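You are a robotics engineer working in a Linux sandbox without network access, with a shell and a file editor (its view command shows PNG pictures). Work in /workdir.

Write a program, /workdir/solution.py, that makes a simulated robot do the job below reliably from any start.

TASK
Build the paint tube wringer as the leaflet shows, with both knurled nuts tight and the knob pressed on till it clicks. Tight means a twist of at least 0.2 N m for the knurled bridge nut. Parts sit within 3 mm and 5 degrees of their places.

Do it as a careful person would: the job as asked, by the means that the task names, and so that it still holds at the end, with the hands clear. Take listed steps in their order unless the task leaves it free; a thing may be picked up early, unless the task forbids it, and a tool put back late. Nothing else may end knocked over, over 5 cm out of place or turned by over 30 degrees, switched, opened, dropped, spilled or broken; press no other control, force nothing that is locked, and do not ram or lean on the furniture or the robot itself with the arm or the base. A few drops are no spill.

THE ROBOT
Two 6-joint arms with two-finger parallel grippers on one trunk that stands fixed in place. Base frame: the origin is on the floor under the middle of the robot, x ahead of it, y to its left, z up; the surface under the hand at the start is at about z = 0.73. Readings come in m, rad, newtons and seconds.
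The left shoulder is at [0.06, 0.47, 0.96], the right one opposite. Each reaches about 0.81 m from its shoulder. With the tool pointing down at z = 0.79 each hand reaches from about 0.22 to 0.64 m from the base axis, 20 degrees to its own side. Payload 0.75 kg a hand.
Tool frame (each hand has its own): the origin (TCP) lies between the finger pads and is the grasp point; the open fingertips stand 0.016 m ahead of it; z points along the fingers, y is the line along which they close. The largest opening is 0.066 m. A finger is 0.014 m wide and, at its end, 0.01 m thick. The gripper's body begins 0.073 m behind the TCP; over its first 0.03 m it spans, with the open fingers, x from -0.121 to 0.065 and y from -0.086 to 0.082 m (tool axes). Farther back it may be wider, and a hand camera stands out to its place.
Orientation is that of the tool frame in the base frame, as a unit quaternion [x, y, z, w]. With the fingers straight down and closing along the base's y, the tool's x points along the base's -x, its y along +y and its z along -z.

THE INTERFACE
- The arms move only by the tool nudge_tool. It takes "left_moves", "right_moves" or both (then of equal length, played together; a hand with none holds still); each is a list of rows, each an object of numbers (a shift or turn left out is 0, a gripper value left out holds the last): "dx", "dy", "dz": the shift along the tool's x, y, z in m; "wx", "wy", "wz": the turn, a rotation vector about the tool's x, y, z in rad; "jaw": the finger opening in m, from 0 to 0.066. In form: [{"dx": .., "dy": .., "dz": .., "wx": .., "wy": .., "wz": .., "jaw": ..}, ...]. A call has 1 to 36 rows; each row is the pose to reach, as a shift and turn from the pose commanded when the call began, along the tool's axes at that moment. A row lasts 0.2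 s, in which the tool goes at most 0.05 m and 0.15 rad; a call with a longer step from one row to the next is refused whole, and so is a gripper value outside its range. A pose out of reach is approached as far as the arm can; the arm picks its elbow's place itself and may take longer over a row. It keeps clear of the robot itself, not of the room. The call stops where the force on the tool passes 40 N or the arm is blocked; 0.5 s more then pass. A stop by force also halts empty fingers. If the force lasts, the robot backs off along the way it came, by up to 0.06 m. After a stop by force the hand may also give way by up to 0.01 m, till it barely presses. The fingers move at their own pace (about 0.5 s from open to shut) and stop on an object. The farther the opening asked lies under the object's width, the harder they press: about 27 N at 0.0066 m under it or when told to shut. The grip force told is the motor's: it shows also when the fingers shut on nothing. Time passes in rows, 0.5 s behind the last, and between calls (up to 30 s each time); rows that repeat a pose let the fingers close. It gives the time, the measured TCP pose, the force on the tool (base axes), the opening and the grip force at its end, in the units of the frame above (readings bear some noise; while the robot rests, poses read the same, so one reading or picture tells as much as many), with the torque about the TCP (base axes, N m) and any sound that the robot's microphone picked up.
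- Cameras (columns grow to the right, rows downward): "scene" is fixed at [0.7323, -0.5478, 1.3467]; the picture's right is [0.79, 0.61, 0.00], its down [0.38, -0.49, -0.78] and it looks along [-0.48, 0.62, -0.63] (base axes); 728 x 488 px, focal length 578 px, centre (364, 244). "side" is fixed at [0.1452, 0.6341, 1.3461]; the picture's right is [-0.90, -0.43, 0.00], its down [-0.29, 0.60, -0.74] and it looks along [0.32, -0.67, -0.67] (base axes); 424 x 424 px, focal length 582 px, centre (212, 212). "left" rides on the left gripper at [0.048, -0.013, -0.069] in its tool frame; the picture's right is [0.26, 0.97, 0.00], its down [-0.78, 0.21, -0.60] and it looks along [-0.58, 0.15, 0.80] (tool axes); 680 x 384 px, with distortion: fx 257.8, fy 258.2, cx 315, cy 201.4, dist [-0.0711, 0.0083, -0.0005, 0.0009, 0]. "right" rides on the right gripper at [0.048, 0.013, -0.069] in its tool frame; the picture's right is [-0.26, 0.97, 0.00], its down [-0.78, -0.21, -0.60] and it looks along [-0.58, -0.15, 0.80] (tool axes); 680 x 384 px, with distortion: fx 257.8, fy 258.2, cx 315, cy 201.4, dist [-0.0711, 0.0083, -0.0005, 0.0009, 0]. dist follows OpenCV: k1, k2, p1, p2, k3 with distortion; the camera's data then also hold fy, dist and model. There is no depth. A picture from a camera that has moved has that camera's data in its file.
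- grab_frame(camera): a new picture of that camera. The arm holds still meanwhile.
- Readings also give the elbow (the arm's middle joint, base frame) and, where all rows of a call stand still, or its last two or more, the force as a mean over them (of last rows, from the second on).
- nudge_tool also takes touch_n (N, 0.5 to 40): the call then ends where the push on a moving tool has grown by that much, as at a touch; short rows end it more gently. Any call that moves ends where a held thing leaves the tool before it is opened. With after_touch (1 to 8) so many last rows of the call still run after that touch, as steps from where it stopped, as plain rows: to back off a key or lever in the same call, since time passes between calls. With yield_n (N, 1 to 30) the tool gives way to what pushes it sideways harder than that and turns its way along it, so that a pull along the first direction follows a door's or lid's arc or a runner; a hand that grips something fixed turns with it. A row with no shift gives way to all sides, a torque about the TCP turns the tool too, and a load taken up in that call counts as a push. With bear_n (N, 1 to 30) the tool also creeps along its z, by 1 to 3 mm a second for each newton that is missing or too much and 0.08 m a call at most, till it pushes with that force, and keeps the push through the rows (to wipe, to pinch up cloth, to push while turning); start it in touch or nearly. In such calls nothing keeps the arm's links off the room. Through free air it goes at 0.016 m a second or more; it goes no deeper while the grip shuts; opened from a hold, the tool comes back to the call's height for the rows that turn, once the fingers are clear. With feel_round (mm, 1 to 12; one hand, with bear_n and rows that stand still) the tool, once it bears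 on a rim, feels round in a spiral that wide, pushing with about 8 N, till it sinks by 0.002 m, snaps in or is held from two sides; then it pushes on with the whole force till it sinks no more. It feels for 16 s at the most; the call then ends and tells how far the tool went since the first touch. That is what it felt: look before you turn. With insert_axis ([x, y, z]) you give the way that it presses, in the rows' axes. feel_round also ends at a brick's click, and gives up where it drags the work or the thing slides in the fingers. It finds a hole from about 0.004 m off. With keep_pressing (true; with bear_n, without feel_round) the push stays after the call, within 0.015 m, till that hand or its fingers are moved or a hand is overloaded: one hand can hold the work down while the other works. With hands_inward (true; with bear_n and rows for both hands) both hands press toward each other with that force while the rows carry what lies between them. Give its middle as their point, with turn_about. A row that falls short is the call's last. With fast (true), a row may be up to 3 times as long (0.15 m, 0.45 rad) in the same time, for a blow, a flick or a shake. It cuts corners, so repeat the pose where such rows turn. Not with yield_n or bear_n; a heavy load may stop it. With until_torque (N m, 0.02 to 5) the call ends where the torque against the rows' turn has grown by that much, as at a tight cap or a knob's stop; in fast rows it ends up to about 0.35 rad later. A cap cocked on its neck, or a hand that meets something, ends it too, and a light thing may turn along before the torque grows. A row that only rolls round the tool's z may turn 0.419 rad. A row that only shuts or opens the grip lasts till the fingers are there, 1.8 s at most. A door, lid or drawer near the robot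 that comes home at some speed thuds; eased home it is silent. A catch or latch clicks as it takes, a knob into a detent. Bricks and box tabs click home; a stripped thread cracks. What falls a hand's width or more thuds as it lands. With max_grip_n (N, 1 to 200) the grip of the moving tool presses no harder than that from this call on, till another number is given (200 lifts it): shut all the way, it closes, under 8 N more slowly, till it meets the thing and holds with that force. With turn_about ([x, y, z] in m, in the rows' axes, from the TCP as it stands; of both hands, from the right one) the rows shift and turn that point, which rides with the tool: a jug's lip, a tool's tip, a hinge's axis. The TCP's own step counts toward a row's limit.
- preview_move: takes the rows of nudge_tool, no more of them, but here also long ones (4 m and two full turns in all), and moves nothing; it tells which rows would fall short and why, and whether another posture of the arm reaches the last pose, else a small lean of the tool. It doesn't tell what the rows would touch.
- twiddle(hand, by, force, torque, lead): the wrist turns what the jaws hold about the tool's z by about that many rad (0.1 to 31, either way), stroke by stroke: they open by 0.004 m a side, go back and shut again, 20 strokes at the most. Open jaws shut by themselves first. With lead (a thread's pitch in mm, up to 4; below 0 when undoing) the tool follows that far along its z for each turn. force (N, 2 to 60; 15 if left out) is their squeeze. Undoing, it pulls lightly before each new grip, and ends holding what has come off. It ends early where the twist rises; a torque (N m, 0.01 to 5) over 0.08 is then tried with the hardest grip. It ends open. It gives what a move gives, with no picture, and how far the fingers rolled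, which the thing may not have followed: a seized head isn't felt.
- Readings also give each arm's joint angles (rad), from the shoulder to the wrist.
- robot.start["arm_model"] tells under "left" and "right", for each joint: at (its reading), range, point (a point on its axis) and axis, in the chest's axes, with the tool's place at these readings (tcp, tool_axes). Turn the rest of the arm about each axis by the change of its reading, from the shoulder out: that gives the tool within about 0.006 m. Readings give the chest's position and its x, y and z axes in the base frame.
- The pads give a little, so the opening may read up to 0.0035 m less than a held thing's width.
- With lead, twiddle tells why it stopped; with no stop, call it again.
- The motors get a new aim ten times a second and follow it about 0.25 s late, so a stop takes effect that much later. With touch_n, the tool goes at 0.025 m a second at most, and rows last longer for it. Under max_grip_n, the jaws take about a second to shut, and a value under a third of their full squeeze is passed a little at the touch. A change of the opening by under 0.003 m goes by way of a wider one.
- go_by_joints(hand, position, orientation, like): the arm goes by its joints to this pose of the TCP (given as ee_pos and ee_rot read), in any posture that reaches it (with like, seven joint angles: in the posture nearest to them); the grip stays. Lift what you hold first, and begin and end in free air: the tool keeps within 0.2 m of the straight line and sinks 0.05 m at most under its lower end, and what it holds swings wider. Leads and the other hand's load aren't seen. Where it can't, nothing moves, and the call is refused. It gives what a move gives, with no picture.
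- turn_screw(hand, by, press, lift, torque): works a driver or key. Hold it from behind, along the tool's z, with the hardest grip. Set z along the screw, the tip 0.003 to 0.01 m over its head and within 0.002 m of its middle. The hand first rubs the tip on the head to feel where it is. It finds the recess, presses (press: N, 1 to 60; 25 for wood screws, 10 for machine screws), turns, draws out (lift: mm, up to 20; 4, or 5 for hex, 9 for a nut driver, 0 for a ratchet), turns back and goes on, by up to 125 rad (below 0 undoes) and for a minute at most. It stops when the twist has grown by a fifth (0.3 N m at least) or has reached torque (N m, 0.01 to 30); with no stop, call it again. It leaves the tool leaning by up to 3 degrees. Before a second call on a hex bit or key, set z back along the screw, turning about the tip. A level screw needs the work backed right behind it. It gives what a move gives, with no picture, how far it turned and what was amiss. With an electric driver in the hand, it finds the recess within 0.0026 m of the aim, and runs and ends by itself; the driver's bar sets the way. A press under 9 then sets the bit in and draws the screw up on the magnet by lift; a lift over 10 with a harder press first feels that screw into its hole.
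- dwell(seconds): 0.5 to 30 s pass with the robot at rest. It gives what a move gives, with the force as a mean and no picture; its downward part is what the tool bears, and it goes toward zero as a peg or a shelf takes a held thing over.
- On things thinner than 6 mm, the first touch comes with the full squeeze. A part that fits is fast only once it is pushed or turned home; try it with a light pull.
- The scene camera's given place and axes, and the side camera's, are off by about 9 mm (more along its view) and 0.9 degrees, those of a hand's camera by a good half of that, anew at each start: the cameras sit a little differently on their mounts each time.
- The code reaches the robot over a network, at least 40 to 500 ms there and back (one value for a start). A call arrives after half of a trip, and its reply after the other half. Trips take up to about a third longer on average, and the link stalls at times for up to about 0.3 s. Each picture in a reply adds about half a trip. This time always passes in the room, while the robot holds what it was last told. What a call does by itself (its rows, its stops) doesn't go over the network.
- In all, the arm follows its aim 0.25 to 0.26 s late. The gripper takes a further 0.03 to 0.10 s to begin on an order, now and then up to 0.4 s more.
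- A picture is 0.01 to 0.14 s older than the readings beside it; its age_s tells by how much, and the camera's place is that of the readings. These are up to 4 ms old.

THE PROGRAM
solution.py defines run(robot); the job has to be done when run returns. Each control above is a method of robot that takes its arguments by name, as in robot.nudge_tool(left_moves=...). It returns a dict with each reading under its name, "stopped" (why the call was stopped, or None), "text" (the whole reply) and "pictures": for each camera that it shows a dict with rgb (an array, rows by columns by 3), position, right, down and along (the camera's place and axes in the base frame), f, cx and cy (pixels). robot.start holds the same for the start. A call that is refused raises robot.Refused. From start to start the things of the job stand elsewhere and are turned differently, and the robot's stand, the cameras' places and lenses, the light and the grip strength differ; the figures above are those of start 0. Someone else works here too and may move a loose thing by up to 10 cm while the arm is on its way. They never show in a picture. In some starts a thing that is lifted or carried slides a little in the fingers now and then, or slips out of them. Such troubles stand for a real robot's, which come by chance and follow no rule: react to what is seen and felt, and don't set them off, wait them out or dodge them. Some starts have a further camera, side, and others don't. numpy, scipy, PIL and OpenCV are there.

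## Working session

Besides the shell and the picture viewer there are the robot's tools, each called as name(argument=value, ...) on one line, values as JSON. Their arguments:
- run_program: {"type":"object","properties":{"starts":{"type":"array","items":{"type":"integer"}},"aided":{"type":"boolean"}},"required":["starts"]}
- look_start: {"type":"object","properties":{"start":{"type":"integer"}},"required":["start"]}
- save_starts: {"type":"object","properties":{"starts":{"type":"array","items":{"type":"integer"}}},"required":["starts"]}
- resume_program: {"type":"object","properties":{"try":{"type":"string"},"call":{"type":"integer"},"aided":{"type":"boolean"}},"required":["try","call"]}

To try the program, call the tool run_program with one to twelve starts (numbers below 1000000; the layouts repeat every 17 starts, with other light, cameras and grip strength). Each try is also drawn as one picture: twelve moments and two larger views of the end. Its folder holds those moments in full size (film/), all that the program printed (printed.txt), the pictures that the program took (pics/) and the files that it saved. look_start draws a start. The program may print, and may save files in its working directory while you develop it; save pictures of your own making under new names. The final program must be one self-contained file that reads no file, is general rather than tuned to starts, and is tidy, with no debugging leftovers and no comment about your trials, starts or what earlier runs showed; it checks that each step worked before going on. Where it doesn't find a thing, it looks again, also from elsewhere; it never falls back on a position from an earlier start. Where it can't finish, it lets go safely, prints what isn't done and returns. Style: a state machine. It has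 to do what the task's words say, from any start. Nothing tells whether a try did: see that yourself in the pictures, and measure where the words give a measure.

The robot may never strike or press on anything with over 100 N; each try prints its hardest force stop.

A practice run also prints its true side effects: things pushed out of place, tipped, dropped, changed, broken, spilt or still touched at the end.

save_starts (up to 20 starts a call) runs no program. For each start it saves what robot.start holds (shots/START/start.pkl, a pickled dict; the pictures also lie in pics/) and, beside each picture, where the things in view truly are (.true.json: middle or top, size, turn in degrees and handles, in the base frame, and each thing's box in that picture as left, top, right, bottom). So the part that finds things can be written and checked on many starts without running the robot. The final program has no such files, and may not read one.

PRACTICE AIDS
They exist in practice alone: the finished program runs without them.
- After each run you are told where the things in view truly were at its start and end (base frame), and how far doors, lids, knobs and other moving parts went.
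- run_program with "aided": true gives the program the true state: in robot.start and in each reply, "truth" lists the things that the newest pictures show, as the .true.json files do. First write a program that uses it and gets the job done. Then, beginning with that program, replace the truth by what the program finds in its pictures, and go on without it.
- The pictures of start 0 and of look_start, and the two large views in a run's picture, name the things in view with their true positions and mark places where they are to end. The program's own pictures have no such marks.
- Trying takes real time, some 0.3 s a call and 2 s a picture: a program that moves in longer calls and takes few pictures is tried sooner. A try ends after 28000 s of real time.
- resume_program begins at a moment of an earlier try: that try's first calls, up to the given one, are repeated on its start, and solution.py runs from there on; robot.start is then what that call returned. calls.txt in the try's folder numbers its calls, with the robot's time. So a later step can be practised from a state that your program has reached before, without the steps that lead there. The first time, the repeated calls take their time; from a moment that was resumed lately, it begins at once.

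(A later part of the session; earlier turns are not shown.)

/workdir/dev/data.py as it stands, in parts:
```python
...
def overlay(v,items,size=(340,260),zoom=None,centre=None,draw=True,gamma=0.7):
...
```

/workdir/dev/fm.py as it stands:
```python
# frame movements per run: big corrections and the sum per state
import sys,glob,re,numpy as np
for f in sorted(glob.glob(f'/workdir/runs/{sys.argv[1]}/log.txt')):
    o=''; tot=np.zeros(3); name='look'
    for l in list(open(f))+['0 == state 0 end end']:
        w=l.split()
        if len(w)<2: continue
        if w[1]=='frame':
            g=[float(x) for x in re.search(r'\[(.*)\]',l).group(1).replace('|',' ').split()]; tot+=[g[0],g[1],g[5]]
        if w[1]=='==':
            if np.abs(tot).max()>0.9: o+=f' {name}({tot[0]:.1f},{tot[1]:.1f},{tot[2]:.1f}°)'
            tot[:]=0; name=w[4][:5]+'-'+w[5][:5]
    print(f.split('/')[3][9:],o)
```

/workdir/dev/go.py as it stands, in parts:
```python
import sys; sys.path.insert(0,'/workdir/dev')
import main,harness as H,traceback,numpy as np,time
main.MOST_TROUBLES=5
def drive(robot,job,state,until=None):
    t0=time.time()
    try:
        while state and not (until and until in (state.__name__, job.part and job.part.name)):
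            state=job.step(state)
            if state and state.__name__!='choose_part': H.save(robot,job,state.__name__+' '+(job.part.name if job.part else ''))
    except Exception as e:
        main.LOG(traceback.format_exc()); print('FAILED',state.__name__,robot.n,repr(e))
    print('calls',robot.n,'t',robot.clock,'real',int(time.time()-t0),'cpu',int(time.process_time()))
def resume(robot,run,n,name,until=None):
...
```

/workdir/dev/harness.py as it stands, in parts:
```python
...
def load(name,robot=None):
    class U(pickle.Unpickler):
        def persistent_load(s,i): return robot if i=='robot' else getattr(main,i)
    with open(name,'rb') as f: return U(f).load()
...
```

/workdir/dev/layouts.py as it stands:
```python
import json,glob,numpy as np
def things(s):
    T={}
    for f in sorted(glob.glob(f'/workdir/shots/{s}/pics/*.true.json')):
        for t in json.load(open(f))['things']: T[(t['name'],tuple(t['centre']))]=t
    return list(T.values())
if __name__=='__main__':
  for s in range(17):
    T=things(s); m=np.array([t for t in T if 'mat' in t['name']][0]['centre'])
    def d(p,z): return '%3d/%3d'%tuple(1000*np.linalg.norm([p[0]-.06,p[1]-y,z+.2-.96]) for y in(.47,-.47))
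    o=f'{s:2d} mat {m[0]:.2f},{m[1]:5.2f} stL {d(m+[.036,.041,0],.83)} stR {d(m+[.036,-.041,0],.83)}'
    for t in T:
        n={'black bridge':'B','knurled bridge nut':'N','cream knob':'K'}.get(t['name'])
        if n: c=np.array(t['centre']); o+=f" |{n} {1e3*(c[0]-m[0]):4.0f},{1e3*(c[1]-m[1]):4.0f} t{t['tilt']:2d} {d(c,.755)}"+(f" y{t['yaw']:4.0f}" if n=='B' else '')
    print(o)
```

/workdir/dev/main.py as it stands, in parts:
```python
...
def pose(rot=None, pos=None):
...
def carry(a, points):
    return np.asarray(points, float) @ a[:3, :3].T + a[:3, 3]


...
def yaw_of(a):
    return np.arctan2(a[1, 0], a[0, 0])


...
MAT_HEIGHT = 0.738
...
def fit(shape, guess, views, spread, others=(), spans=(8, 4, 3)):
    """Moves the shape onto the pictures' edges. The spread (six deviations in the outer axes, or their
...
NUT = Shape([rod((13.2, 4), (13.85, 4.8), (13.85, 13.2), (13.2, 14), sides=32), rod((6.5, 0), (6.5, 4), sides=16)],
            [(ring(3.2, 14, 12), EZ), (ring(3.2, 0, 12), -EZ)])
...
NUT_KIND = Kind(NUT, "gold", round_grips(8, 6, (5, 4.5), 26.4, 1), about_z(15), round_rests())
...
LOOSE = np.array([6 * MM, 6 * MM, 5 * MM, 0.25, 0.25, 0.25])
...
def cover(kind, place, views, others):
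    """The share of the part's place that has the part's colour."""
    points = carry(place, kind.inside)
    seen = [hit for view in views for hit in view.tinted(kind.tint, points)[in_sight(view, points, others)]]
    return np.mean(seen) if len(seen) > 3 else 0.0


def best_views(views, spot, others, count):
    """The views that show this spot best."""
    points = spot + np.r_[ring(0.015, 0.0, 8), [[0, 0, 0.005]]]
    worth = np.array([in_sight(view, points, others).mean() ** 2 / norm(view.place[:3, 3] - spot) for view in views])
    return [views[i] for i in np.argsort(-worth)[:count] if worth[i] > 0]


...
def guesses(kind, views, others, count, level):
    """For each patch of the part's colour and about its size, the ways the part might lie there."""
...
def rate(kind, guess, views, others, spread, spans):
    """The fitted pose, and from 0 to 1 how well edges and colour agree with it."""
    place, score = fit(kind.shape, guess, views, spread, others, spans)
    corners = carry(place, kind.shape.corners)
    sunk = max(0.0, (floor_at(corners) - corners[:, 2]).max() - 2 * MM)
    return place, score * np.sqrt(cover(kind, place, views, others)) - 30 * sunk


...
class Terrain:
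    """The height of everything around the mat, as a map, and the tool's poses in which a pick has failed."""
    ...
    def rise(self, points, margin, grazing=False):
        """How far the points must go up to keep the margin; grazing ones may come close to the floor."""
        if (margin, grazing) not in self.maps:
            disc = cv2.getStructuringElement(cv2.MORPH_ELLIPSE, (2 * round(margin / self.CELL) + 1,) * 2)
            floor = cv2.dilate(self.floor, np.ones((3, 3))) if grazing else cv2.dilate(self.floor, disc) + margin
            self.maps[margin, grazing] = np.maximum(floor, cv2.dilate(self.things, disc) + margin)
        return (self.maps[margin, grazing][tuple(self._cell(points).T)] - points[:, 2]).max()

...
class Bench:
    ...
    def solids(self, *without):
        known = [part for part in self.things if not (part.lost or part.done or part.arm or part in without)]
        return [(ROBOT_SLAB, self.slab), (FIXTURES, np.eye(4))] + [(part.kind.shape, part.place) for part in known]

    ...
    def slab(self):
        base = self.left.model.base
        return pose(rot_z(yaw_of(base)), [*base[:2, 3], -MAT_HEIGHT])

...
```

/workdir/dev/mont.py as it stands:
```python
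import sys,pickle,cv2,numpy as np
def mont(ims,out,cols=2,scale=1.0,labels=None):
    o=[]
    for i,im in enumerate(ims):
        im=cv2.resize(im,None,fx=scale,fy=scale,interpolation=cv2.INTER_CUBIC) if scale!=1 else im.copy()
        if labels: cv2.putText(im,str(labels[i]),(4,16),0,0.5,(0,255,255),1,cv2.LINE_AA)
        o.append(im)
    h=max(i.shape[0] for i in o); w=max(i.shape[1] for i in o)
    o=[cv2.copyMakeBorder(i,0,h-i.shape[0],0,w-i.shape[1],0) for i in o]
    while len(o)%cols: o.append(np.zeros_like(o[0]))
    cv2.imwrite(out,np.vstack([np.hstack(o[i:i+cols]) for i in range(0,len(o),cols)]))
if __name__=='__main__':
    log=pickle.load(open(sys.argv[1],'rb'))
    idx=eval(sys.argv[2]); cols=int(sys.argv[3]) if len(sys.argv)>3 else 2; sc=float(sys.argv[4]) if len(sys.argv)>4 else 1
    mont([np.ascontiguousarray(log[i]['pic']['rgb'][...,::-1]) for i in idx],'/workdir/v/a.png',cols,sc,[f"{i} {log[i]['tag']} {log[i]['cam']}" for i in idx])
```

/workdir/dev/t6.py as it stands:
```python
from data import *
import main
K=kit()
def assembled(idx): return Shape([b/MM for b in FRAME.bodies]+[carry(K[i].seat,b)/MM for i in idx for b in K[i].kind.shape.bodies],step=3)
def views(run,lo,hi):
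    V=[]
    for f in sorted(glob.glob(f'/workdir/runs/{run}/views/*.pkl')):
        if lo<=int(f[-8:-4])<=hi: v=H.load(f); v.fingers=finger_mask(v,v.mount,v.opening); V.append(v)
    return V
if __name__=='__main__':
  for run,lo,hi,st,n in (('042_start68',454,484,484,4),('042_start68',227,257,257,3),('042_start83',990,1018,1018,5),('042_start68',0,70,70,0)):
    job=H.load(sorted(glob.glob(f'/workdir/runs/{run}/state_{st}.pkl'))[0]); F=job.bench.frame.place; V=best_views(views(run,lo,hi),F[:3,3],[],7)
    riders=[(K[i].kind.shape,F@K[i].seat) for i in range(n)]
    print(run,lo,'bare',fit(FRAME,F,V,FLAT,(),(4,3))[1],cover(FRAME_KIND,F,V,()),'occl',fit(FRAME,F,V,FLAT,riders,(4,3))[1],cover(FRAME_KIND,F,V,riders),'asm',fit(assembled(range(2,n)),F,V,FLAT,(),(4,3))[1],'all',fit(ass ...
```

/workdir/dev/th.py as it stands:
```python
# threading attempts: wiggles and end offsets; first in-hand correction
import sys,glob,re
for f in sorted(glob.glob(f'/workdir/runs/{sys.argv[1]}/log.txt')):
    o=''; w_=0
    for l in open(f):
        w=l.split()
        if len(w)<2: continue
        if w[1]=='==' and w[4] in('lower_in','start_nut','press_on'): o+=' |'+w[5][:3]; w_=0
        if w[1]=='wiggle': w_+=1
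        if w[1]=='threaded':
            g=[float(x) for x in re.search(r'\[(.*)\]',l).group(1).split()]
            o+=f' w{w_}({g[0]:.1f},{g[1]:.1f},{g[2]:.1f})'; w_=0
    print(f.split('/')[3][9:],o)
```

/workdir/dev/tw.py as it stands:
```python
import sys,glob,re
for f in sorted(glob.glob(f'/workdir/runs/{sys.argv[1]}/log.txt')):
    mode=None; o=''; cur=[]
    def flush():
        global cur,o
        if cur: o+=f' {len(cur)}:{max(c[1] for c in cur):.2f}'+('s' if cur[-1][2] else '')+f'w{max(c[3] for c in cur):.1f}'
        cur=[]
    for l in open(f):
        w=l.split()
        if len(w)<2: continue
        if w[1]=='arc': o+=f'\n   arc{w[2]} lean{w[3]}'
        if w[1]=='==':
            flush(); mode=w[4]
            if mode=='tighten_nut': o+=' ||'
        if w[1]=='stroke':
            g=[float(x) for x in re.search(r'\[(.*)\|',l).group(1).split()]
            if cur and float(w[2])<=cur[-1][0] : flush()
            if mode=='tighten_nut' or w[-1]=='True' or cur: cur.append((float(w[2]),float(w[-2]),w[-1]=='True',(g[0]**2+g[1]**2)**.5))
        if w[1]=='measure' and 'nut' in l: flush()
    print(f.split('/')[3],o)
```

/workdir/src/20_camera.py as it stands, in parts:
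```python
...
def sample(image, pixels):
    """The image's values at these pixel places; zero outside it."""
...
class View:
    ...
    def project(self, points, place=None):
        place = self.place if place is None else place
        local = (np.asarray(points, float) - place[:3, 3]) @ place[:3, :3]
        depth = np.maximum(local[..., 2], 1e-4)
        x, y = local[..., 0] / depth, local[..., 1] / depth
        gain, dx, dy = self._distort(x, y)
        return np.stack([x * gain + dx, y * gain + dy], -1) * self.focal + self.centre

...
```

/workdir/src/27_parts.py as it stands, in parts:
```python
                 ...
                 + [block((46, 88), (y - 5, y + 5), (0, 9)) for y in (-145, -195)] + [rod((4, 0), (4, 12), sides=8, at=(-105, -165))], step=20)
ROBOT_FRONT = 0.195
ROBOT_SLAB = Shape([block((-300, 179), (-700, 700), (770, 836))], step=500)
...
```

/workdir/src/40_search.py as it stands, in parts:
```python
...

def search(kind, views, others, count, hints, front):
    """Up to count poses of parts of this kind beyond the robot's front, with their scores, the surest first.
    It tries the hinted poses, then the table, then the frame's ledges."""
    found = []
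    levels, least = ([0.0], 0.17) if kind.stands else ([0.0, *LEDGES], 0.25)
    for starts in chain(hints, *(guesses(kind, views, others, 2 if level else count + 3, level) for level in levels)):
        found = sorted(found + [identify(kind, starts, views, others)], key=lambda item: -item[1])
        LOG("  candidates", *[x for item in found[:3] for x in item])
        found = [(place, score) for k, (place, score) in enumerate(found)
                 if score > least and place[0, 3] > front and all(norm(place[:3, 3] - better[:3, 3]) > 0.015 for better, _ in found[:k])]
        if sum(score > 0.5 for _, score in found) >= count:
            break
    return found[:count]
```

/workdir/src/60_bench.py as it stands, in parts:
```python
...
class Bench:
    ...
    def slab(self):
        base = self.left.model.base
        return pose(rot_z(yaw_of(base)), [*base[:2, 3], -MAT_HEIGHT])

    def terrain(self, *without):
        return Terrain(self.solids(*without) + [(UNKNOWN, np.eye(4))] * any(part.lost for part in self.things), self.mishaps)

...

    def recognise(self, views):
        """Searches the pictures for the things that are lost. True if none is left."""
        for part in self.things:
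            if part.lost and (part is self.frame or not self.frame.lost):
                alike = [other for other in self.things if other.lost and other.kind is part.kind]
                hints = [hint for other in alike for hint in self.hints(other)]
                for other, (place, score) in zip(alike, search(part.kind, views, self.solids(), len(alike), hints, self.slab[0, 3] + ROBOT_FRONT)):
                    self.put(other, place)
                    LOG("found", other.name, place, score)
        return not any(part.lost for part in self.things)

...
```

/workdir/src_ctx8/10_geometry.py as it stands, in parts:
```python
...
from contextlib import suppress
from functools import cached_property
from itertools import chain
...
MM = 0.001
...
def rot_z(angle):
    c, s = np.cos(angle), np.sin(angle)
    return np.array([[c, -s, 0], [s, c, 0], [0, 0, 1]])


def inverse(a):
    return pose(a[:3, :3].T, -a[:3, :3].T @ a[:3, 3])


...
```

```bash
cd /workdir; grep -E "== state|TROUBLE|!!|found|plan" runs/043_start88/log.txt | cut -c1-170 | head -50; python3 dev/tw.py "043*"; python3 dev/fm.py "043*"; python3 dev/th.py "043*"
```

```text
70 found frame <-0.1,0.3,-0.0 y0 t0> 0.622
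70 found steel roller <-60.4,174.9,14.4 y0 t89> 0.63
70 found brass roller <39.9,175.0,14.2 y0 t89> 0.747
70 found bridge <120.2,7.5,6.6 y157 t16> 0.662
70 found left nut <-37.1,-149.8,-0.0 y-0 t0> 0.722
70 found right nut <50.6,209.4,4.5 y-73 t79> 0.473
70 found knob <57.2,-114.8,0.0 y-0 t0> 0.675
70 == state 70 lower_in steel roller t=193.6
70 plan 1.96 left <-58.6,174.8,24.7 y90 t10> <19.9,0.4,48.5 y90 t0>
112 == state 112 lower_in brass roller t=281.1
112 plan 0.0736 left <39.9,174.9,21.7 y90 t1> <20.2,0.4,67.0 y90 t0>
147 == state 147 lower_in bridge t=333.8
147 plan 5.87 left <120.0,11.6,24.6 y-113 t15> <23.8,-3.5,91.9 y94 t20>
179 == state 179 start_nut left nut t=397.3
179 plan inf None None None
179 TROUBLE no hand can take the left nut
179 == state 179 recover left nut t=397.3
210 found frame <0.1,0.2,-0.0 y-0 t0> 0.488
210 found left nut <-37.0,-149.7,-0.0 y-0 t0> 0.716
210 found right nut <-43.1,396.8,68.2 y90 t56> 0.561
210 found knob <57.1,-114.8,0.0 y-0 t0> 0.699
210 == state 210 start_nut left nut t=512.8
210 plan -0.0582 left <-28.2,396.7,78.2 y180 t56> <37.1,40.2,101.0 y-75 t0>
218 found left nut <10.8,402.3,89.9 y-91 t84> 0.328
218 plan inf None None None
218 TROUBLE no hand can take the left nut
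218 == state 218 recover left nut t=570.0
249 found frame <0.0,0.2,-0.0 y0 t0> 0.516
249 found left nut <-37.0,-149.7,-0.0 y-0 t0> 0.709
249 found right nut <-31.3,402.2,77.9 y-86 t57> 0.564
249 found knob <57.1,-114.8,0.0 y-0 t0> 0.71
249 == state 249 start_nut left nut t=678.8
249 plan inf None None None
249 TROUBLE no hand can take the left nut
249 == state 249 recover left nut t=678.8
280 found frame <0.1,0.1,-0.0 y0 t0> 0.492
280 found left nut <-37.0,-149.7,-0.0 y-0 t0> 0.68
280 found right nut <-31.5,405.2,77.0 y-84 t57> 0.575
280 found knob <57.1,-114.9,0.0 y0 t0> 0.704
280 == state 280 start_nut left nut t=794.8
280 plan inf None None None
280 TROUBLE no hand can take the left nut
280 == state 280 recover left nut t=794.8
311 found frame <0.1,0.2,-0.0 y0 t0> 0.488
311 found left nut <-37.0,-149.7,-0.0 y-0 t0> 0.716
311 found right nut <-32.3,406.3,77.8 y-83 t56> 0.523
311 found knob <57.1,-114.8,0.0 y-0 t0> 0.704
311 == state 311 start_nut left nut t=911.1
311 plan inf None None None
311 TROUBLE no hand can take the left nut
043_start100 
   arc14 lean35 1:0.33sw0.2 || 10:0.40sw1.2 10:0.20sw1.7
   arc20 lean20 1:0.28sw0.6 || 8:0.32sw2.3 10:0.36sw1.8
043_start85 
   arc41 lean5 1:0.31sw1.7 || 10:0.32sw1.0 10:0.31sw1.7 10:0.35sw1.1
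   arc21 lean20 1:0.30sw1.1 || 10:0.39sw1.2 10:0.34sw1.4
043_start86 
   arc24 lean5 1:0.29sw0.2 || 10:0.28sw1.0 10:0.31sw1.3 10:0.27sw0.9 10:0.32sw1.0
   arc16 lean35 1:0.17sw1.7 || 6:0.21w2.3 10:0.25sw1.7 10:0.26sw2.0 10:0.28sw1.3 10:0.24w2.0 10:0.30sw1.8
043_start88 
043_start92 
   arc19 lean20 1:0.30sw0.4 || 10:0.33sw1.1 10:0.23sw1.8
   arc41 lean5 1:0.27sw1.4 || 10:0.31sw0.9 10:0.32sw0.6 10:0.30sw1.6 10:0.34sw1.2
043_start93 
   arc44 lean20 1:0.27sw0.5 || 10:0.42sw1.6 10:0.45sw1.0
   arc41 lean5 1:0.32sw1.8 || 10:0.37sw0.5 10:0.38sw0.9
043_start94 
   arc33 lean20 1:0.32sw0.4 || 10:0.36sw0.9 10:0.37sw1.1
   arc23 lean30 1:0.36sw0.3 || 10:0.20sw1.1 10:0.23sw1.1 10:0.30sw1.2 10:0.28sw1.0
043_start95 
   arc43 lean10 1:0.39sw0.2 || 10:0.38sw1.2 10:0.35sw1.1
   arc41 lean0 1:0.30sw0.3 || 10:0.30sw0.7 10:0.32sw1.1 10:0.31sw1.1 10:0.31sw0.8
043_start96 
   arc14 lean35 1:0.29sw0.6 || 10:0.34sw0.9 10:0.27sw0.6
   arc16 lean30 1:0.39sw1.2 || 10:0.38sw1.6 10:0.29sw1.6
100  run_n-left(-0.7,1.1,1.9°) run_n-right(2.0,-2.4,3.0°)
85  run_n-right(1.0,-0.6,0.8°)
86  run_n-left(1.3,0.9,0.7°) run_n-right(0.6,-4.8,-2.1°)
88 
92  run_n-left(-1.1,0.5,0.3°) tight-right(-1.2,-0.5,0.0°)
93 
94  run_n-left(-1.0,1.8,1.5°) run_n-right(0.8,1.2,-0.2°) tight-right(-0.3,-0.9,0.1°)
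95  run_n-right(-1.3,-1.4,-1.1°)
96  run_n-left(1.6,-0.9,-1.0°)
100  |ste w3(-0.5,2.3,1.6) |bra w0(0.3,-0.5,1.3) |bri w0(0.1,0.3,-0.2) |lef w0(-0.5,0.4,6.4) |rig w0(-0.2,0.2,6.0) |kno w0(0.3,-0.4,0.0)
85  |ste w0(0.4,0.6,-0.5) |bra w0(0.2,-0.6,-0.4) |bri w0(0.5,0.6,0.2) |lef |lef w0(-0.4,-0.4,6.1) |rig w0(-0.1,-0.4,6.0) |kno w0(-0.5,-1.1,0.1)
86  |ste w1(0.1,-0.7,1.1) |bra w0(0.4,-1.0,0.4) |bri |bri w0(-0.1,-0.4,-0.1) |lef w0(-0.4,0.3,6.2) |rig w0(0.2,-0.1,6.0) |kno w0(-0.0,-0.4,-0.4)
88  |ste w0(0.1,-1.0,0.2) |bra w0(0.2,-0.4,-0.1) |bri w0(0.3,0.0,0.1) |lef |lef |lef |lef |lef
92  |ste w0(0.2,-0.1,1.0) |bra w0(0.7,0.7,-0.5) |bri w0(0.3,0.4,0.0) |lef w0(-0.3,0.2,5.8) |rig w0(0.1,-0.1,6.8) |kno w0(-0.6,-1.6,0.2)
93  |ste w0(0.2,-0.5,0.1) |bra w0(0.9,0.8,-0.3) |bri w0(0.0,-0.3,0.2) |lef w0(-0.3,-0.0,5.9) |rig w0(-0.1,-0.4,6.4) |kno w0(0.1,0.3,0.2)
94  |ste w0(0.2,0.7,-0.1) |bra w0(0.4,0.4,0.1) |bri w0(0.3,0.5,-0.2) |lef w0(-0.2,0.1,6.1) |rig w0(0.0,-0.2,5.8) |kno w0(-0.3,-1.3,0.4)
95  |ste w0(0.2,0.6,0.2) |bra w0(0.4,-0.6,0.7) |bri w0(-0.3,-0.0,0.1) |lef w0(0.6,-0.1,6.9) |rig w0(0.0,-0.4,6.4) |kno w0(0.4,-2.1,0.0)
96  |ste w0(0.2,-1.9,1.1) |bra w0(0.0,-0.3,1.6) |bri w0(-0.2,-0.4,0.1) |lef |lef w0(-0.1,0.3,6.0) |rig w0(-0.1,0.6,6.0) |kno w0(-0.2,-0.2,0.5)
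```

View /workdir/runs/043_start88/film.png

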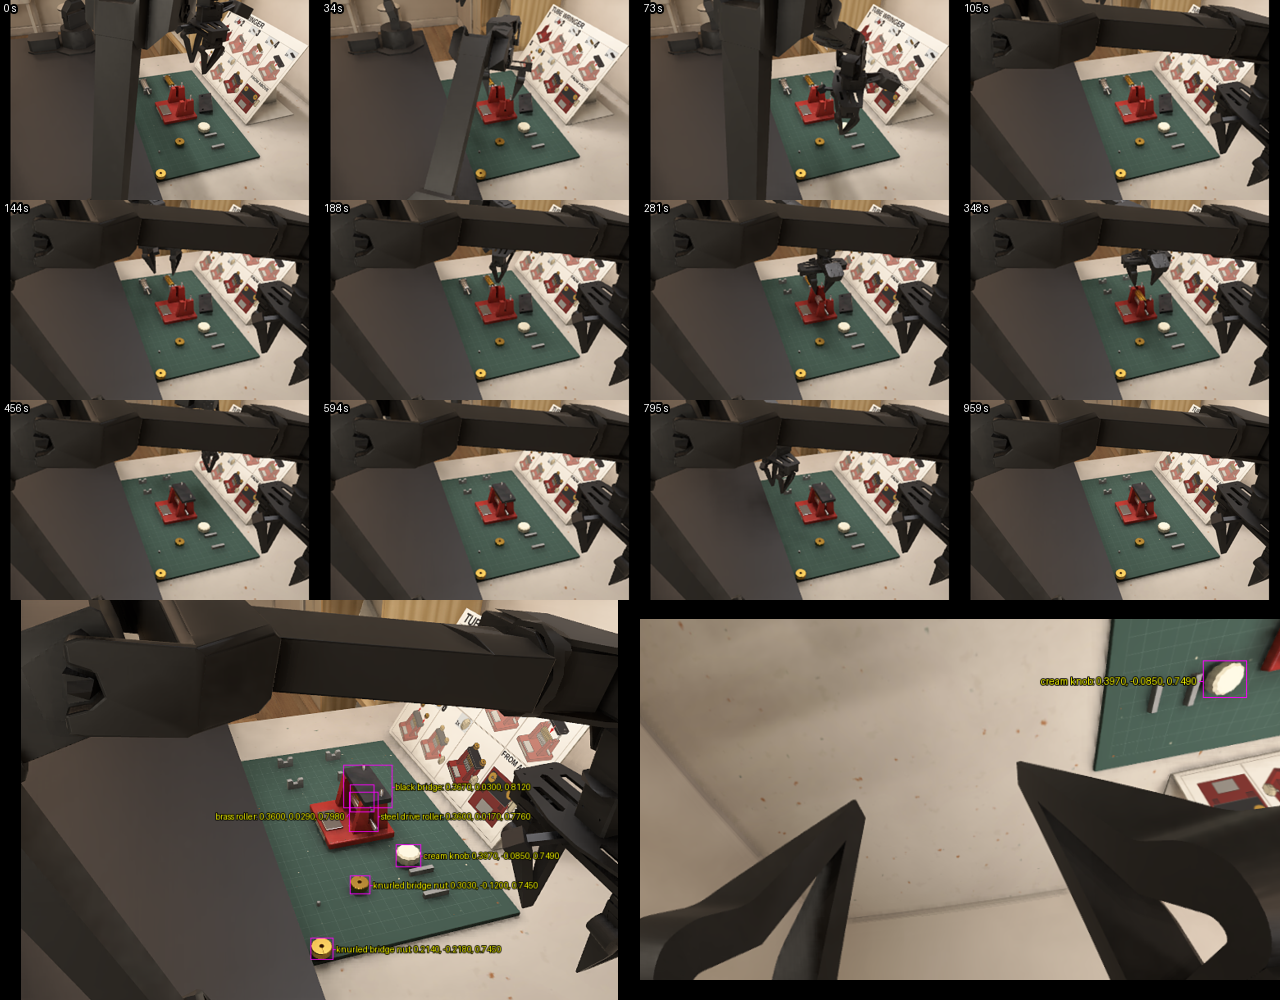

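```bash
cd /workdir && grep -n "candidates" runs/043_start88/log.txt | sed -n 1,24p | cut -c1-190; cat dev/det.py | head -40
```

```text
1:70   candidates <-0.1,0.3,-0.0 y0 t0> 0.622
3:70   candidates <-60.4,174.9,14.4 y0 t89> 0.63
5:70   candidates <39.9,175.0,14.2 y0 t89> 0.747
7:70   candidates <120.2,7.5,6.6 y157 t16> 0.662
9:70   candidates <-125.9,-247.6,-0.0 y-0 t0> 0.727
10:70   candidates <-37.1,-149.8,-0.0 y-0 t0> 0.72
11:70   candidates <-37.1,-149.8,-0.0 y-0 t0> 0.72 <50.6,209.4,4.5 y-73 t79> 0.473
12:70   candidates <-37.1,-149.8,-0.0 y-0 t0> 0.72 <50.6,209.4,4.5 y-73 t79> 0.473 <33.1,171.7,11.5 y86 t72> 0
13:70   candidates <-37.1,-149.8,-0.0 y-0 t0> 0.72 <50.6,209.4,4.5 y-73 t79> 0.473 <-68.0,148.2,9.8 y102 t85> -0.0474
14:70   candidates <-37.1,-149.8,-0.0 y-0 t0> 0.72 <50.6,209.4,4.5 y-73 t79> 0.473 <41.2,397.2,84.2 y101 t40> 0.317
15:70   candidates <-37.1,-149.8,-0.0 y-0 t0> 0.72 <50.6,209.4,4.5 y-73 t79> 0.473 <41.2,397.2,84.2 y101 t40> 0.317
16:70   candidates <-37.1,-149.8,-0.0 y-0 t0> 0.72 <-125.4,-246.3,0.0 y0 t0> 0.521 <50.6,209.4,4.5 y-73 t79> 0.473
17:70   candidates <-37.1,-149.8,-0.0 y-0 t0> 0.722 <-37.1,-149.8,-0.0 y-0 t0> 0.72 <50.6,209.4,4.5 y-73 t79> 0.473
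18:70   candidates <-37.1,-149.8,-0.0 y-0 t0> 0.722 <50.6,209.4,4.5 y-73 t79> 0.473 <41.2,397.2,84.2 y101 t40> 0.317
19:70   candidates <-37.1,-149.8,-0.0 y-0 t0> 0.722 <50.6,209.4,4.5 y-73 t79> 0.473 <41.2,397.2,84.2 y101 t40> 0.317
20:70   candidates <-37.1,-149.8,-0.0 y-0 t0> 0.722 <50.6,209.4,4.5 y-73 t79> 0.473 <41.2,397.2,84.2 y101 t40> 0.317
21:70   candidates <-37.1,-149.8,-0.0 y-0 t0> 0.722 <50.6,209.4,4.5 y-73 t79> 0.473 <-30.0,398.4,77.9 y-91 t57> 0.384
24:70   candidates <57.2,-114.8,0.0 y-0 t0> 0.675
169:210   candidates <0.1,0.2,-0.0 y-0 t0> 0.488
170:210   candidates <0.1,0.2,-0.0 y-0 t0> 0.488 <0.1,0.2,-0.0 y-0 t0> 0.488
171:210   candidates <0.1,0.2,-0.0 y-0 t0> 0.488 <-226.9,397.6,-8.0 y-1 t0> 0
172:210   candidates <0.1,0.2,-0.0 y-0 t0> 0.488 <-202.3,-367.0,-8.0 y0 t0> 0
173:210   candidates <0.1,0.2,-0.0 y-0 t0> 0.488 <-202.3,-367.0,-8.0 y0 t0> 0
175:210   candidates <46.8,223.8,0.4 y-33 t80> -0.314
from data import *
import time
def loadc(run):
    V=[v for v in load(run)]
    for side in('left','right'):
        ref=np.median([np.median(v.soft[v.green()],0) for v in V if v.side==side],0)
        for v in V:
            if v.side==side: v.mat_colour=ref
    return V
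if __name__=='__main__':
  ims=[]
  for run in sys.argv[1:]:
    s=int(run.split('start')[1]); T=true_things(s); V=[v for v in loadc(run) if v.located]
    m=np.array([t for t in layouts.things(s%17) if 'mat' in t['name']][0]['centre']); m[2]=.738
    others=[(ROBOT_SLAB,pose(None,-m)),(FIXTURES,np.eye(4))]; t0=time.time()
    for kind,name,n in ((FRAME_KIND,'frame',1),(STEEL_KIND,'steel',1),(BRASS_KIND,'brass',1),(BRIDGE_KIND,'bridge',1),(NUT_KIND,'nut',2),(KNOB_KIND,'knob',1)):
        F=search(kind,V,others,n); o=''
        for p,sc in F:
            c=carry(p,kind.shape.corners); c=(c.min(0)+c.max(0))/2
            tr=min([t for t in T if t[0].split()[-1]==name or t[0].split()[0]==name],key=lambda t:norm(t[1]-c))
            o+=f' | {sc:.2f} e{((c-tr[1])*1e3).round(1)} tilt {np.degrees(np.arccos(p[2,2])):.0f}/{tr[2]["tilt"]}'+(f' yaw {np.degrees(yaw_of(p))-90:.0f}/{tr[2]["yaw"]}' if name in('bridge','frame') else '')
            if name in('bridge','nut','knob'): ims.append(overlay(best_views(V,c,others,1)[0],[(kind.shape,p)],(250,190)))
            others.append((kind.shape,p))
        print(s,name,o,f'{time.time()-t0:.0f}s')
  mont(ims,'/workdir/v/a.png',8,0.8)
```

```bash
cd /workdir/dev && cat > t11.py <<'E'
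from t6 import *
run='043_start88'; job=H.load(f'/workdir/runs/{run}/state_70.pkl'); b=job.bench; V=[v for v in views(run,0,70) if v.located]
oth=b.solids(b.parts[3],b.parts[4],b.parts[5]); P=pose(None,[-.126,-.248,0])
print(len(V), 'slab',b.slab[:3,3])
B=best_views(V,P[:3,3]+[0,0,.007],oth,7)
print([ (v.call,round(cover(NUT_KIND,P,[v],oth),2), round(fit(NUT,P,[v],LOOSE,oth,(8,5,3))[1],2)) for v in B])
for v in B: 
    c=sample(v.soft,v.project(carry(P,[[.008,0,.014],[0,.008,.014]]))); print(v.call,c.round(),v.mat_colour.round())
print(rate(NUT_KIND,P,B,oth,LOOSE,(8,5,3)))
mont([overlay(v,[(NUT,P)],zoom=3,draw=False,gamma=1) for v in B],'/workdir/v/a.png',4)
for st in guesses(NUT_KIND,V,oth,8,0.0): print(H.fmt(st[0]),len(st))
E
python3 t11.py
```

```text
32 slab [-0.3 -0.  -0.7]
[(19, np.float64(1.0), np.float64(0.78)), (9, np.float64(1.0), np.float64(0.69)), (45, np.float64(1.0), np.float64(0.76)), (41, np.float64(1.0), np.float64(0.75)), (17, np.float64(1.0), np.float64(0.68)), (25, np.float64(1.0), np.float64(0.89)), (32, np.float64(1.0), np.float64(0.79))]
19 [[100.  68.  19.]
 [ 92.  62.  17.]] [77. 97. 85.]
9 [[108.  81.  32.]
 [ 56.  41.  13.]] [75. 95. 83.]
45 [[126.  86.  31.]
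 [127.  87.  30.]] [70. 87. 76.]
41 [[73. 49. 16.]
 [87. 63. 21.]] [65. 81. 71.]
17 [[117.  80.  24.]
 [111.  75.  23.]] [77. 97. 85.]
25 [[251. 206.  90.]
 [245. 198.  85.]] [76. 96. 84.]
32 [[42. 28.  7.]
 [27. 15.  3.]] [78. 98. 86.]
(array([[ 1. , -0. ,  0. , -0.1],
       [ 0. ,  1. ,  0. , -0.2],
       [-0. , -0. ,  1. , -0. ],
       [ 0. ,  0. ,  0. ,  1. ]]), np.float64(0.7303263486463091))
<-128.0,-250.0,0.0 y0 t0> 18
<-38.0,-151.0,0.0 y0 t0> 18
<43.0,200.0,0.0 y0 t0> 18
<43.0,167.0,0.0 y0 t0> 18
<-62.0,146.0,0.0 y0 t0> 18
<-59.0,182.0,0.0 y0 t0> 16
<-59.0,206.0,0.0 y0 t0> 18
<-185.0,143.0,-8.0 y0 t0> 18
```

```bash
cd /workdir/dev && cat > t12.py <<'E'
from data import *
for r in sorted(glob.glob('/workdir/runs/04[23]_*')):
    s=int(r.split('start')[1]); f=sorted(glob.glob(r+'/state_*.pkl'),key=lambda f:int(f.split('_')[-1][:-4]))[0]
    try: b=H.load(f).bench
    except Exception as e: print(r,e); continue
    m=np.array([t for t in layouts.things(s%17) if 'mat' in t['name']][0]['centre']); m[2]=.738
    L,R=b.left.root,b.right.root; d=L-R
    print(s,'old',(b.slab[:2,3]+m[:2])*1e3,round(np.degrees(yaw_of(b.slab)),1),'roots',(L+m-b.left.shoulder)*1e3,(R+m-b.right.shoulder)*1e3,'yaw',round(np.degrees(np.arctan2(-d[0],d[1])),2), b.left.shoulder*1e3)
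E
python3 t12.py
```

```text
/workdir/runs/042_start68 module 'main' has no attribute 'FRAME_KIND'
/workdir/runs/042_start69 module 'main' has no attribute 'FRAME_KIND'
/workdir/runs/042_start71 module 'main' has no attribute 'FRAME_KIND'
/workdir/runs/042_start72 module 'main' has no attribute 'FRAME_KIND'
/workdir/runs/042_start74 module 'main' has no attribute 'FRAME_KIND'
/workdir/runs/042_start76 module 'main' has no attribute 'FRAME_KIND'
/workdir/runs/042_start78 module 'main' has no attribute 'FRAME_KIND'
/workdir/runs/042_start83 module 'main' has no attribute 'FRAME_KIND'
/workdir/runs/042_start84 module 'main' has no attribute 'FRAME_KIND'
100 old [ 3.9 -0.8] -0.2 roots [ 6.2 -0.2 -0. ] [-6.9 -2.4  0.1] yaw -0.8 [ 60.  469.9 960. ]
85 old [1.6 1.3] -0.1 roots [ 0.8  0.5 -1.6] [0.7 0.1 0.3] yaw -0.01 [ 59.9 470.1 960.1]
86 old [-6.3  0.5] 0.2 roots [-1.   0.2 -0.1] [-12.3  -0.3   0. ] yaw -0.69 [ 60. 470. 960.]
88 old [22.6  0.8] 1.2 roots [7.8 2.1 0.2] [7.6 1.3 0.1] yaw -0.01 [ 59.9 470.1 959.8]
92 old [5.3 0.6] -0.6 roots [-0.5 -2.8 -0.1] [1.5 5.8 0.2] yaw 0.12 [ 60.1 470.1 960.1]
93 old [5.3 0.7] -0.3 roots [-0.3 -1.7 -0.8] [-6.5  3.3 -0.7] yaw -0.38 [ 60.  470.1 960. ]
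94 old [-1.9 -0.9] 0.5 roots [-5.   2.4 -1. ] [-8.7  0.6 -0.3] yaw -0.22 [ 60.3 469.9 960. ]
95 old [-12.6   2.6] -1.7 roots [-5.5 -2.6 -1.4] [-7.4 -2.7 -0.3] yaw -0.11 [ 60.  470.1 959.8]
96 old [9. 1.] 0.7 roots [ 5.6  1.4 -0.7] [-2.   1.5  0.2] yaw -0.46 [ 60.1 470.  960. ]
```

```bash
cd /workdir && for s in 85 96 86; do echo "--- $s"; grep -B7 -A12 TROUBLE runs/043_start$s/log.txt | grep -v candidates | cut -c1-170; grep -E "== state" runs/043_start$s/log.txt | awk '{printf "%s %s %s %s; ",$4,$5,$6,$NF}'; echo; done
```

```text
--- 85
182 == state 182 start_nut left nut t=400.6
182 plan 0.0206 left <102.1,78.1,18.5 y75 t5> <36.7,39.6,101.5 y-75 t5>
186 measure left nut [0.2 0.2 -0.1|0.1 -0.1 -0.4] 0.665
189   settle [-1.21 0.216 -1.33] 1.23
190   settle [2.11 -0.362 1.28] 2.15
191   settle [-0.126 0.196 1.09] 0.262
191 at grip left nut [0.1 -0.3 -1.1|0.5 0.1 0.1] [-4.2 2.5 1.6]
194 TROUBLE the left nut left the fingers
194 == state 194 recover left nut t=426.9
225 found frame <0.0,0.4,-0.0 y0 t0> 0.458
225 found left nut <103.4,76.1,-0.0 y-0 t0> 0.778
225 found right nut <-113.7,-246.7,-0.0 y-0 t0> 0.716
225 found knob <-106.6,25.3,0.0 y0 t0> 0.652
70 lower_in steel t=195.3; 112 lower_in brass t=282.9; 146 lower_in bridge t=334.5; 182 start_nut left t=400.6; 194 recover left t=426.9; 225 start_nut left t=515.5; 255 run_nut_down left t=587.0; 363 tighten_nut left t=827.5; 424 start_nut right t=909.5; 446 run_nut_down right t=952.3; 613 tighten_nut right t=1262.5; 651 press_on knob t=1312.6; 720 finish t=1526.7 t=1526.7; 
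--- 96
187 frame [0.0 0.2 -0.1|-0.0 -0.0 0.6] 0.646
187 seated bridge [0.0 -0.6 -0.3|-0.1 0.1 -0.5] 0.683
187 == state 187 start_nut left nut t=423.4
187 plan 5.7 left <-142.8,-25.0,19.1 y90 t35> <29.0,39.6,102.1 y-176 t35>
191 measure left nut [-0.1 0.2 0.0|-0.1 0.1 -0.2] 0.72
194   settle [0.0526 -0.221 0.963] 0.383
194 at grip left nut [-0.0 0.2 -1.0|-0.0 -0.1 -0.5] [-0.2 2.3 1.7]
197 TROUBLE the left nut left the fingers
197 == state 197 recover left nut t=450.8
228 found frame <-0.1,0.2,-0.0 y-0 t0> 0.471
228 found left nut <-145.3,-32.3,-0.0 y-0 t0> 0.751
228 found right nut <109.1,-76.8,-0.0 y-0 t0> 0.732
70 lower_in steel t=198.2; 116 lower_in brass t=291.1; 155 lower_in bridge t=358.3; 187 start_nut left t=423.4; 197 recover left t=450.8; 228 start_nut left t=543.4; 267 run_nut_down left t=657.2; 485 tighten_nut left t=1039.4; 521 start_nut right t=1089.5; 546 run_nut_down right t=1135.5; 742 tighten_nut right t=1489.5; 781 press_on knob t=1544.1; 823 finish t=1610.5 t=1610.5; 
--- 86
158 plan 1.7 right <-5.3,-217.8,22.3 y118 t23> <24.9,-4.2,89.8 y-86 t24>
163 measure bridge [0.1 -0.4 -0.7|-0.4 0.4 -0.1] 0.743
166   settle [-0.422 0.901 -1.11] 1.06
167   settle [-1.27 -0.494 -0.297] 1.36
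168   settle [-0.344 -0.488 -0.174] 0.643
168 at grip bridge [0.4 0.5 0.2|0.3 0.2 -0.3] [-2.3 -2.7 0.6]
170 !! stopped in row 4 (right hand): the held thing left the tool; the commanded pose is now the measured one
170 TROUBLE stopped in row 4 (right hand): the held thing left the tool; the commanded pose is now the measured one
170 == state 170 recover bridge t=373.4
201 found frame <-0.1,0.2,-0.0 y0 t0> 0.475
201 found bridge <-1.6,-221.2,6.6 y-151 t16> 0.63
201 found left nut <121.1,-79.8,-0.0 y-0 t0> 0.715
201 found right nut <-114.7,-58.8,-0.0 y-0 t0> 0.678
70 lower_in steel t=189.4; 119 lower_in brass t=284.6; 158 lower_in bridge t=340.3; 170 recover bridge t=373.4; 201 lower_in bridge t=462.1; 240 start_nut left t=554.1; 265 run_nut_down left t=601.2; 399 tighten_nut left t=860.8; 471 start_nut right t=951.0; 499 run_nut_down right t=996.0; 709 tighten_nut right t=1340.7; 812 press_on knob t=1470.0; 877 finish t=1609.9 t=1609.9; 
```

```bash
cd /workdir && f(){ sed -n "$2p" runs/043_start$1/replies.txt | sed -E 's/(left|right)_joint angles[^|]*\|//; s/(left|right) joints allow[^|]*//; s/(left|right)_ft_torque[^|]*\|//; s/(left|right)_mean force[^|]*\|//' | cut -c1-260; }; f 85 192,194; f 96 195,197; f 86 169,170; grep -c "left the" runs/04*/log.txt | grep -v ":0"
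```

```text
192 nudge_tool {'left_moves': 3} clock: 425.4 | left_ee_pos: [0.4933, 0.1063, 0.7557] | left_contact_force: [0.6, 0.3, 1.1] |   left_gripper_width: 0.026 | left_gripper_force: 24.0 |  
193 nudge_tool {'left_moves': 4} clock: 426.9 | left_ee_pos: [0.493, 0.106, 0.7805] | left_contact_force: [-0.9, 0.4, -1.5] |  left_gripper_width: 0.0 | left_gripper_force: 18.2 |  
194 grab_frame {'camera': 'left'} taken
195 nudge_tool {'left_moves': 3} clock: 449.2 | left_ee_pos: [0.346, -0.0462, 0.7558] | left_contact_force: [-1.9, 1.9, 0.6] |   left_gripper_width: 0.0257 | left_gripper_force: 27.9 |  
196 nudge_tool {'left_moves': 4} clock: 450.8 | left_ee_pos: [0.3454, -0.0489, 0.7818] | left_contact_force: [2.2, -2.5, -2.6] |  left_gripper_width: 0.0001 | left_gripper_force: 21.2 |  
197 grab_frame {'camera': 'left'} taken
169 nudge_tool {'right_moves': 3} clock: 371.1 | right_ee_pos: [0.4428, -0.1981, 0.7612] | right_contact_force: [-3.6, -2.9, 1.7] |   right_gripper_width: 0.0459 | right_gripper_force: 23.9 |  
170 nudge_tool {'right_moves': 4} clock: 373.4 | right_ee_pos: [0.442, -0.1984, 0.7845] | right_contact_force: [0.6, 1.7, 0.1] |  right_gripper_width: 0.0 | right_gripper_force: 18.5 |  | stopped in row 4 (right hand): the held thing left the tool; the command
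runs/041_start63/log.txt:5
runs/041_start64/log.txt:3
runs/042_start68/log.txt:3
runs/043_start85/log.txt:1
runs/043_start86/log.txt:2
runs/043_start96/log.txt:1
```

```bash
cd /workdir && cat > dev/sub.py <<'E'
def sub(f,a,b,n=1):
    p='/workdir/src/'+f; s=open(p).read(); assert s.count(a)>=1,(f,a); assert n==0 or s.count(a)==n,(f,a,s.count(a)); open(p,'w').write(s.replace(a,b))
E
cd dev && python3 - <<'E'
from sub import sub
sub('40_search.py','''def search(kind, views, others, count, hints, front):
    """Up to count poses of parts of this kind beyond the robot's front, with their scores, the surest first.''','''def search(kind, views, others, count, hints, possible):
    """Up to count possible poses of parts of this kind, with their scores, the surest first.''')
sub('40_search.py','score > least and place[0, 3] > front and all(','score > least and possible(place) and all(')
sub('60_bench.py','''        base = self.left.model.base
        return pose(rot_z(yaw_of(base)), [*base[:2, 3], -MAT_HEIGHT])
''','''        """The robot's foot, from where its two shoulders have been found to be."""
        across = self.left.root - self.right.root
        rot = rot_z(np.arctan2(-across[0], across[1]))
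        middle = np.mean([arm.root - rot @ arm.shoulder for arm in self.arms], 0)
        return pose(rot, [*middle[:2], -MAT_HEIGHT])
''')
sub('60_bench.py','''    def recognise(self, views):''','''    def could_lie(self, kind, terrain, place):
        """Whether a thing could be there: before the robot, and not in mid-air."""
        return (carry(inverse(self.slab), place[:3, 3])[0] > ROBOT_FRONT
                and terrain.rise(carry(place, kind.shape.points), 4 * MM, grazing=True) > -8 * MM)

    def recognise(self, views):''')
sub('60_bench.py','''                for other, (place, score) in zip(alike, search(part.kind, views, self.solids(), len(alike), hints, self.slab[0, 3] + ROBOT_FRONT)):
''','''                possible = partial(self.could_lie, part.kind, Terrain(self.solids()))
                for other, (place, score) in zip(alike, search(part.kind, views, self.solids(), len(alike), hints, possible)):
''')
sub('10_geometry.py','import cached_property','import cached_property, partial')
sub('27_parts.py','ROBOT_FRONT = 0.195','ROBOT_FRONT = 0.185')
E
cd .. && ./build.sh && cd dev && sed -i "s/'cpu',int(time.process_time()))/'cpu',int(time.process_time()),'MB',resource.getrusage(0).ru_maxrss>>10)/; s/^import main,harness as H,/import resource,main,harness as H,/" go.py && cat > t13.py <<'E'
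# replays a search: t13.py RUN STATE LO HI
from t6 import *
import time
run,st,lo,hi=sys.argv[1],*map(int,sys.argv[2:5]); job=H.load(f'/workdir/runs/{run}/state_{st}.pkl'); b=job.bench; V=[v for v in views(run,lo,hi) if v.located]
main.LOG=lambda *a: print(*map(H.fmt,a)) if a[0]=='found' or len(sys.argv)>5 else 0
for p in b.things:
    p.fitted,p.lost=p.done,not p.done
    if lo==0: p.place=None
t=time.time(); print(b.recognise(V),time.time()-t)
E
python3 t13.py 043_start88 70 0 70; python3 t13.py 043_start88 210 180 210
```

```text
found frame <-0.1,0.3,-0.0 y0 t0> 0.622
found steel roller <-60.4,174.9,14.4 y0 t89> 0.63
found brass roller <39.9,175.0,14.2 y0 t89> 0.747
found bridge <120.2,7.5,6.6 y157 t16> 0.661
found left nut <-125.9,-247.6,-0.0 y-0 t0> 0.737
found right nut <-37.1,-149.8,-0.0 y-0 t0> 0.72
found knob <57.2,-114.8,0.0 y-0 t0> 0.674
True 40.39448928833008
found frame <0.1,0.2,-0.0 y-0 t0> 0.488
found left nut <-125.8,-247.8,-0.0 y-0 t0> 0.767
found right nut <-37.0,-149.7,-0.0 y-0 t0> 0.719
found knob <57.1,-114.8,0.0 y-0 t0> 0.7
True 17.570196628570557
```

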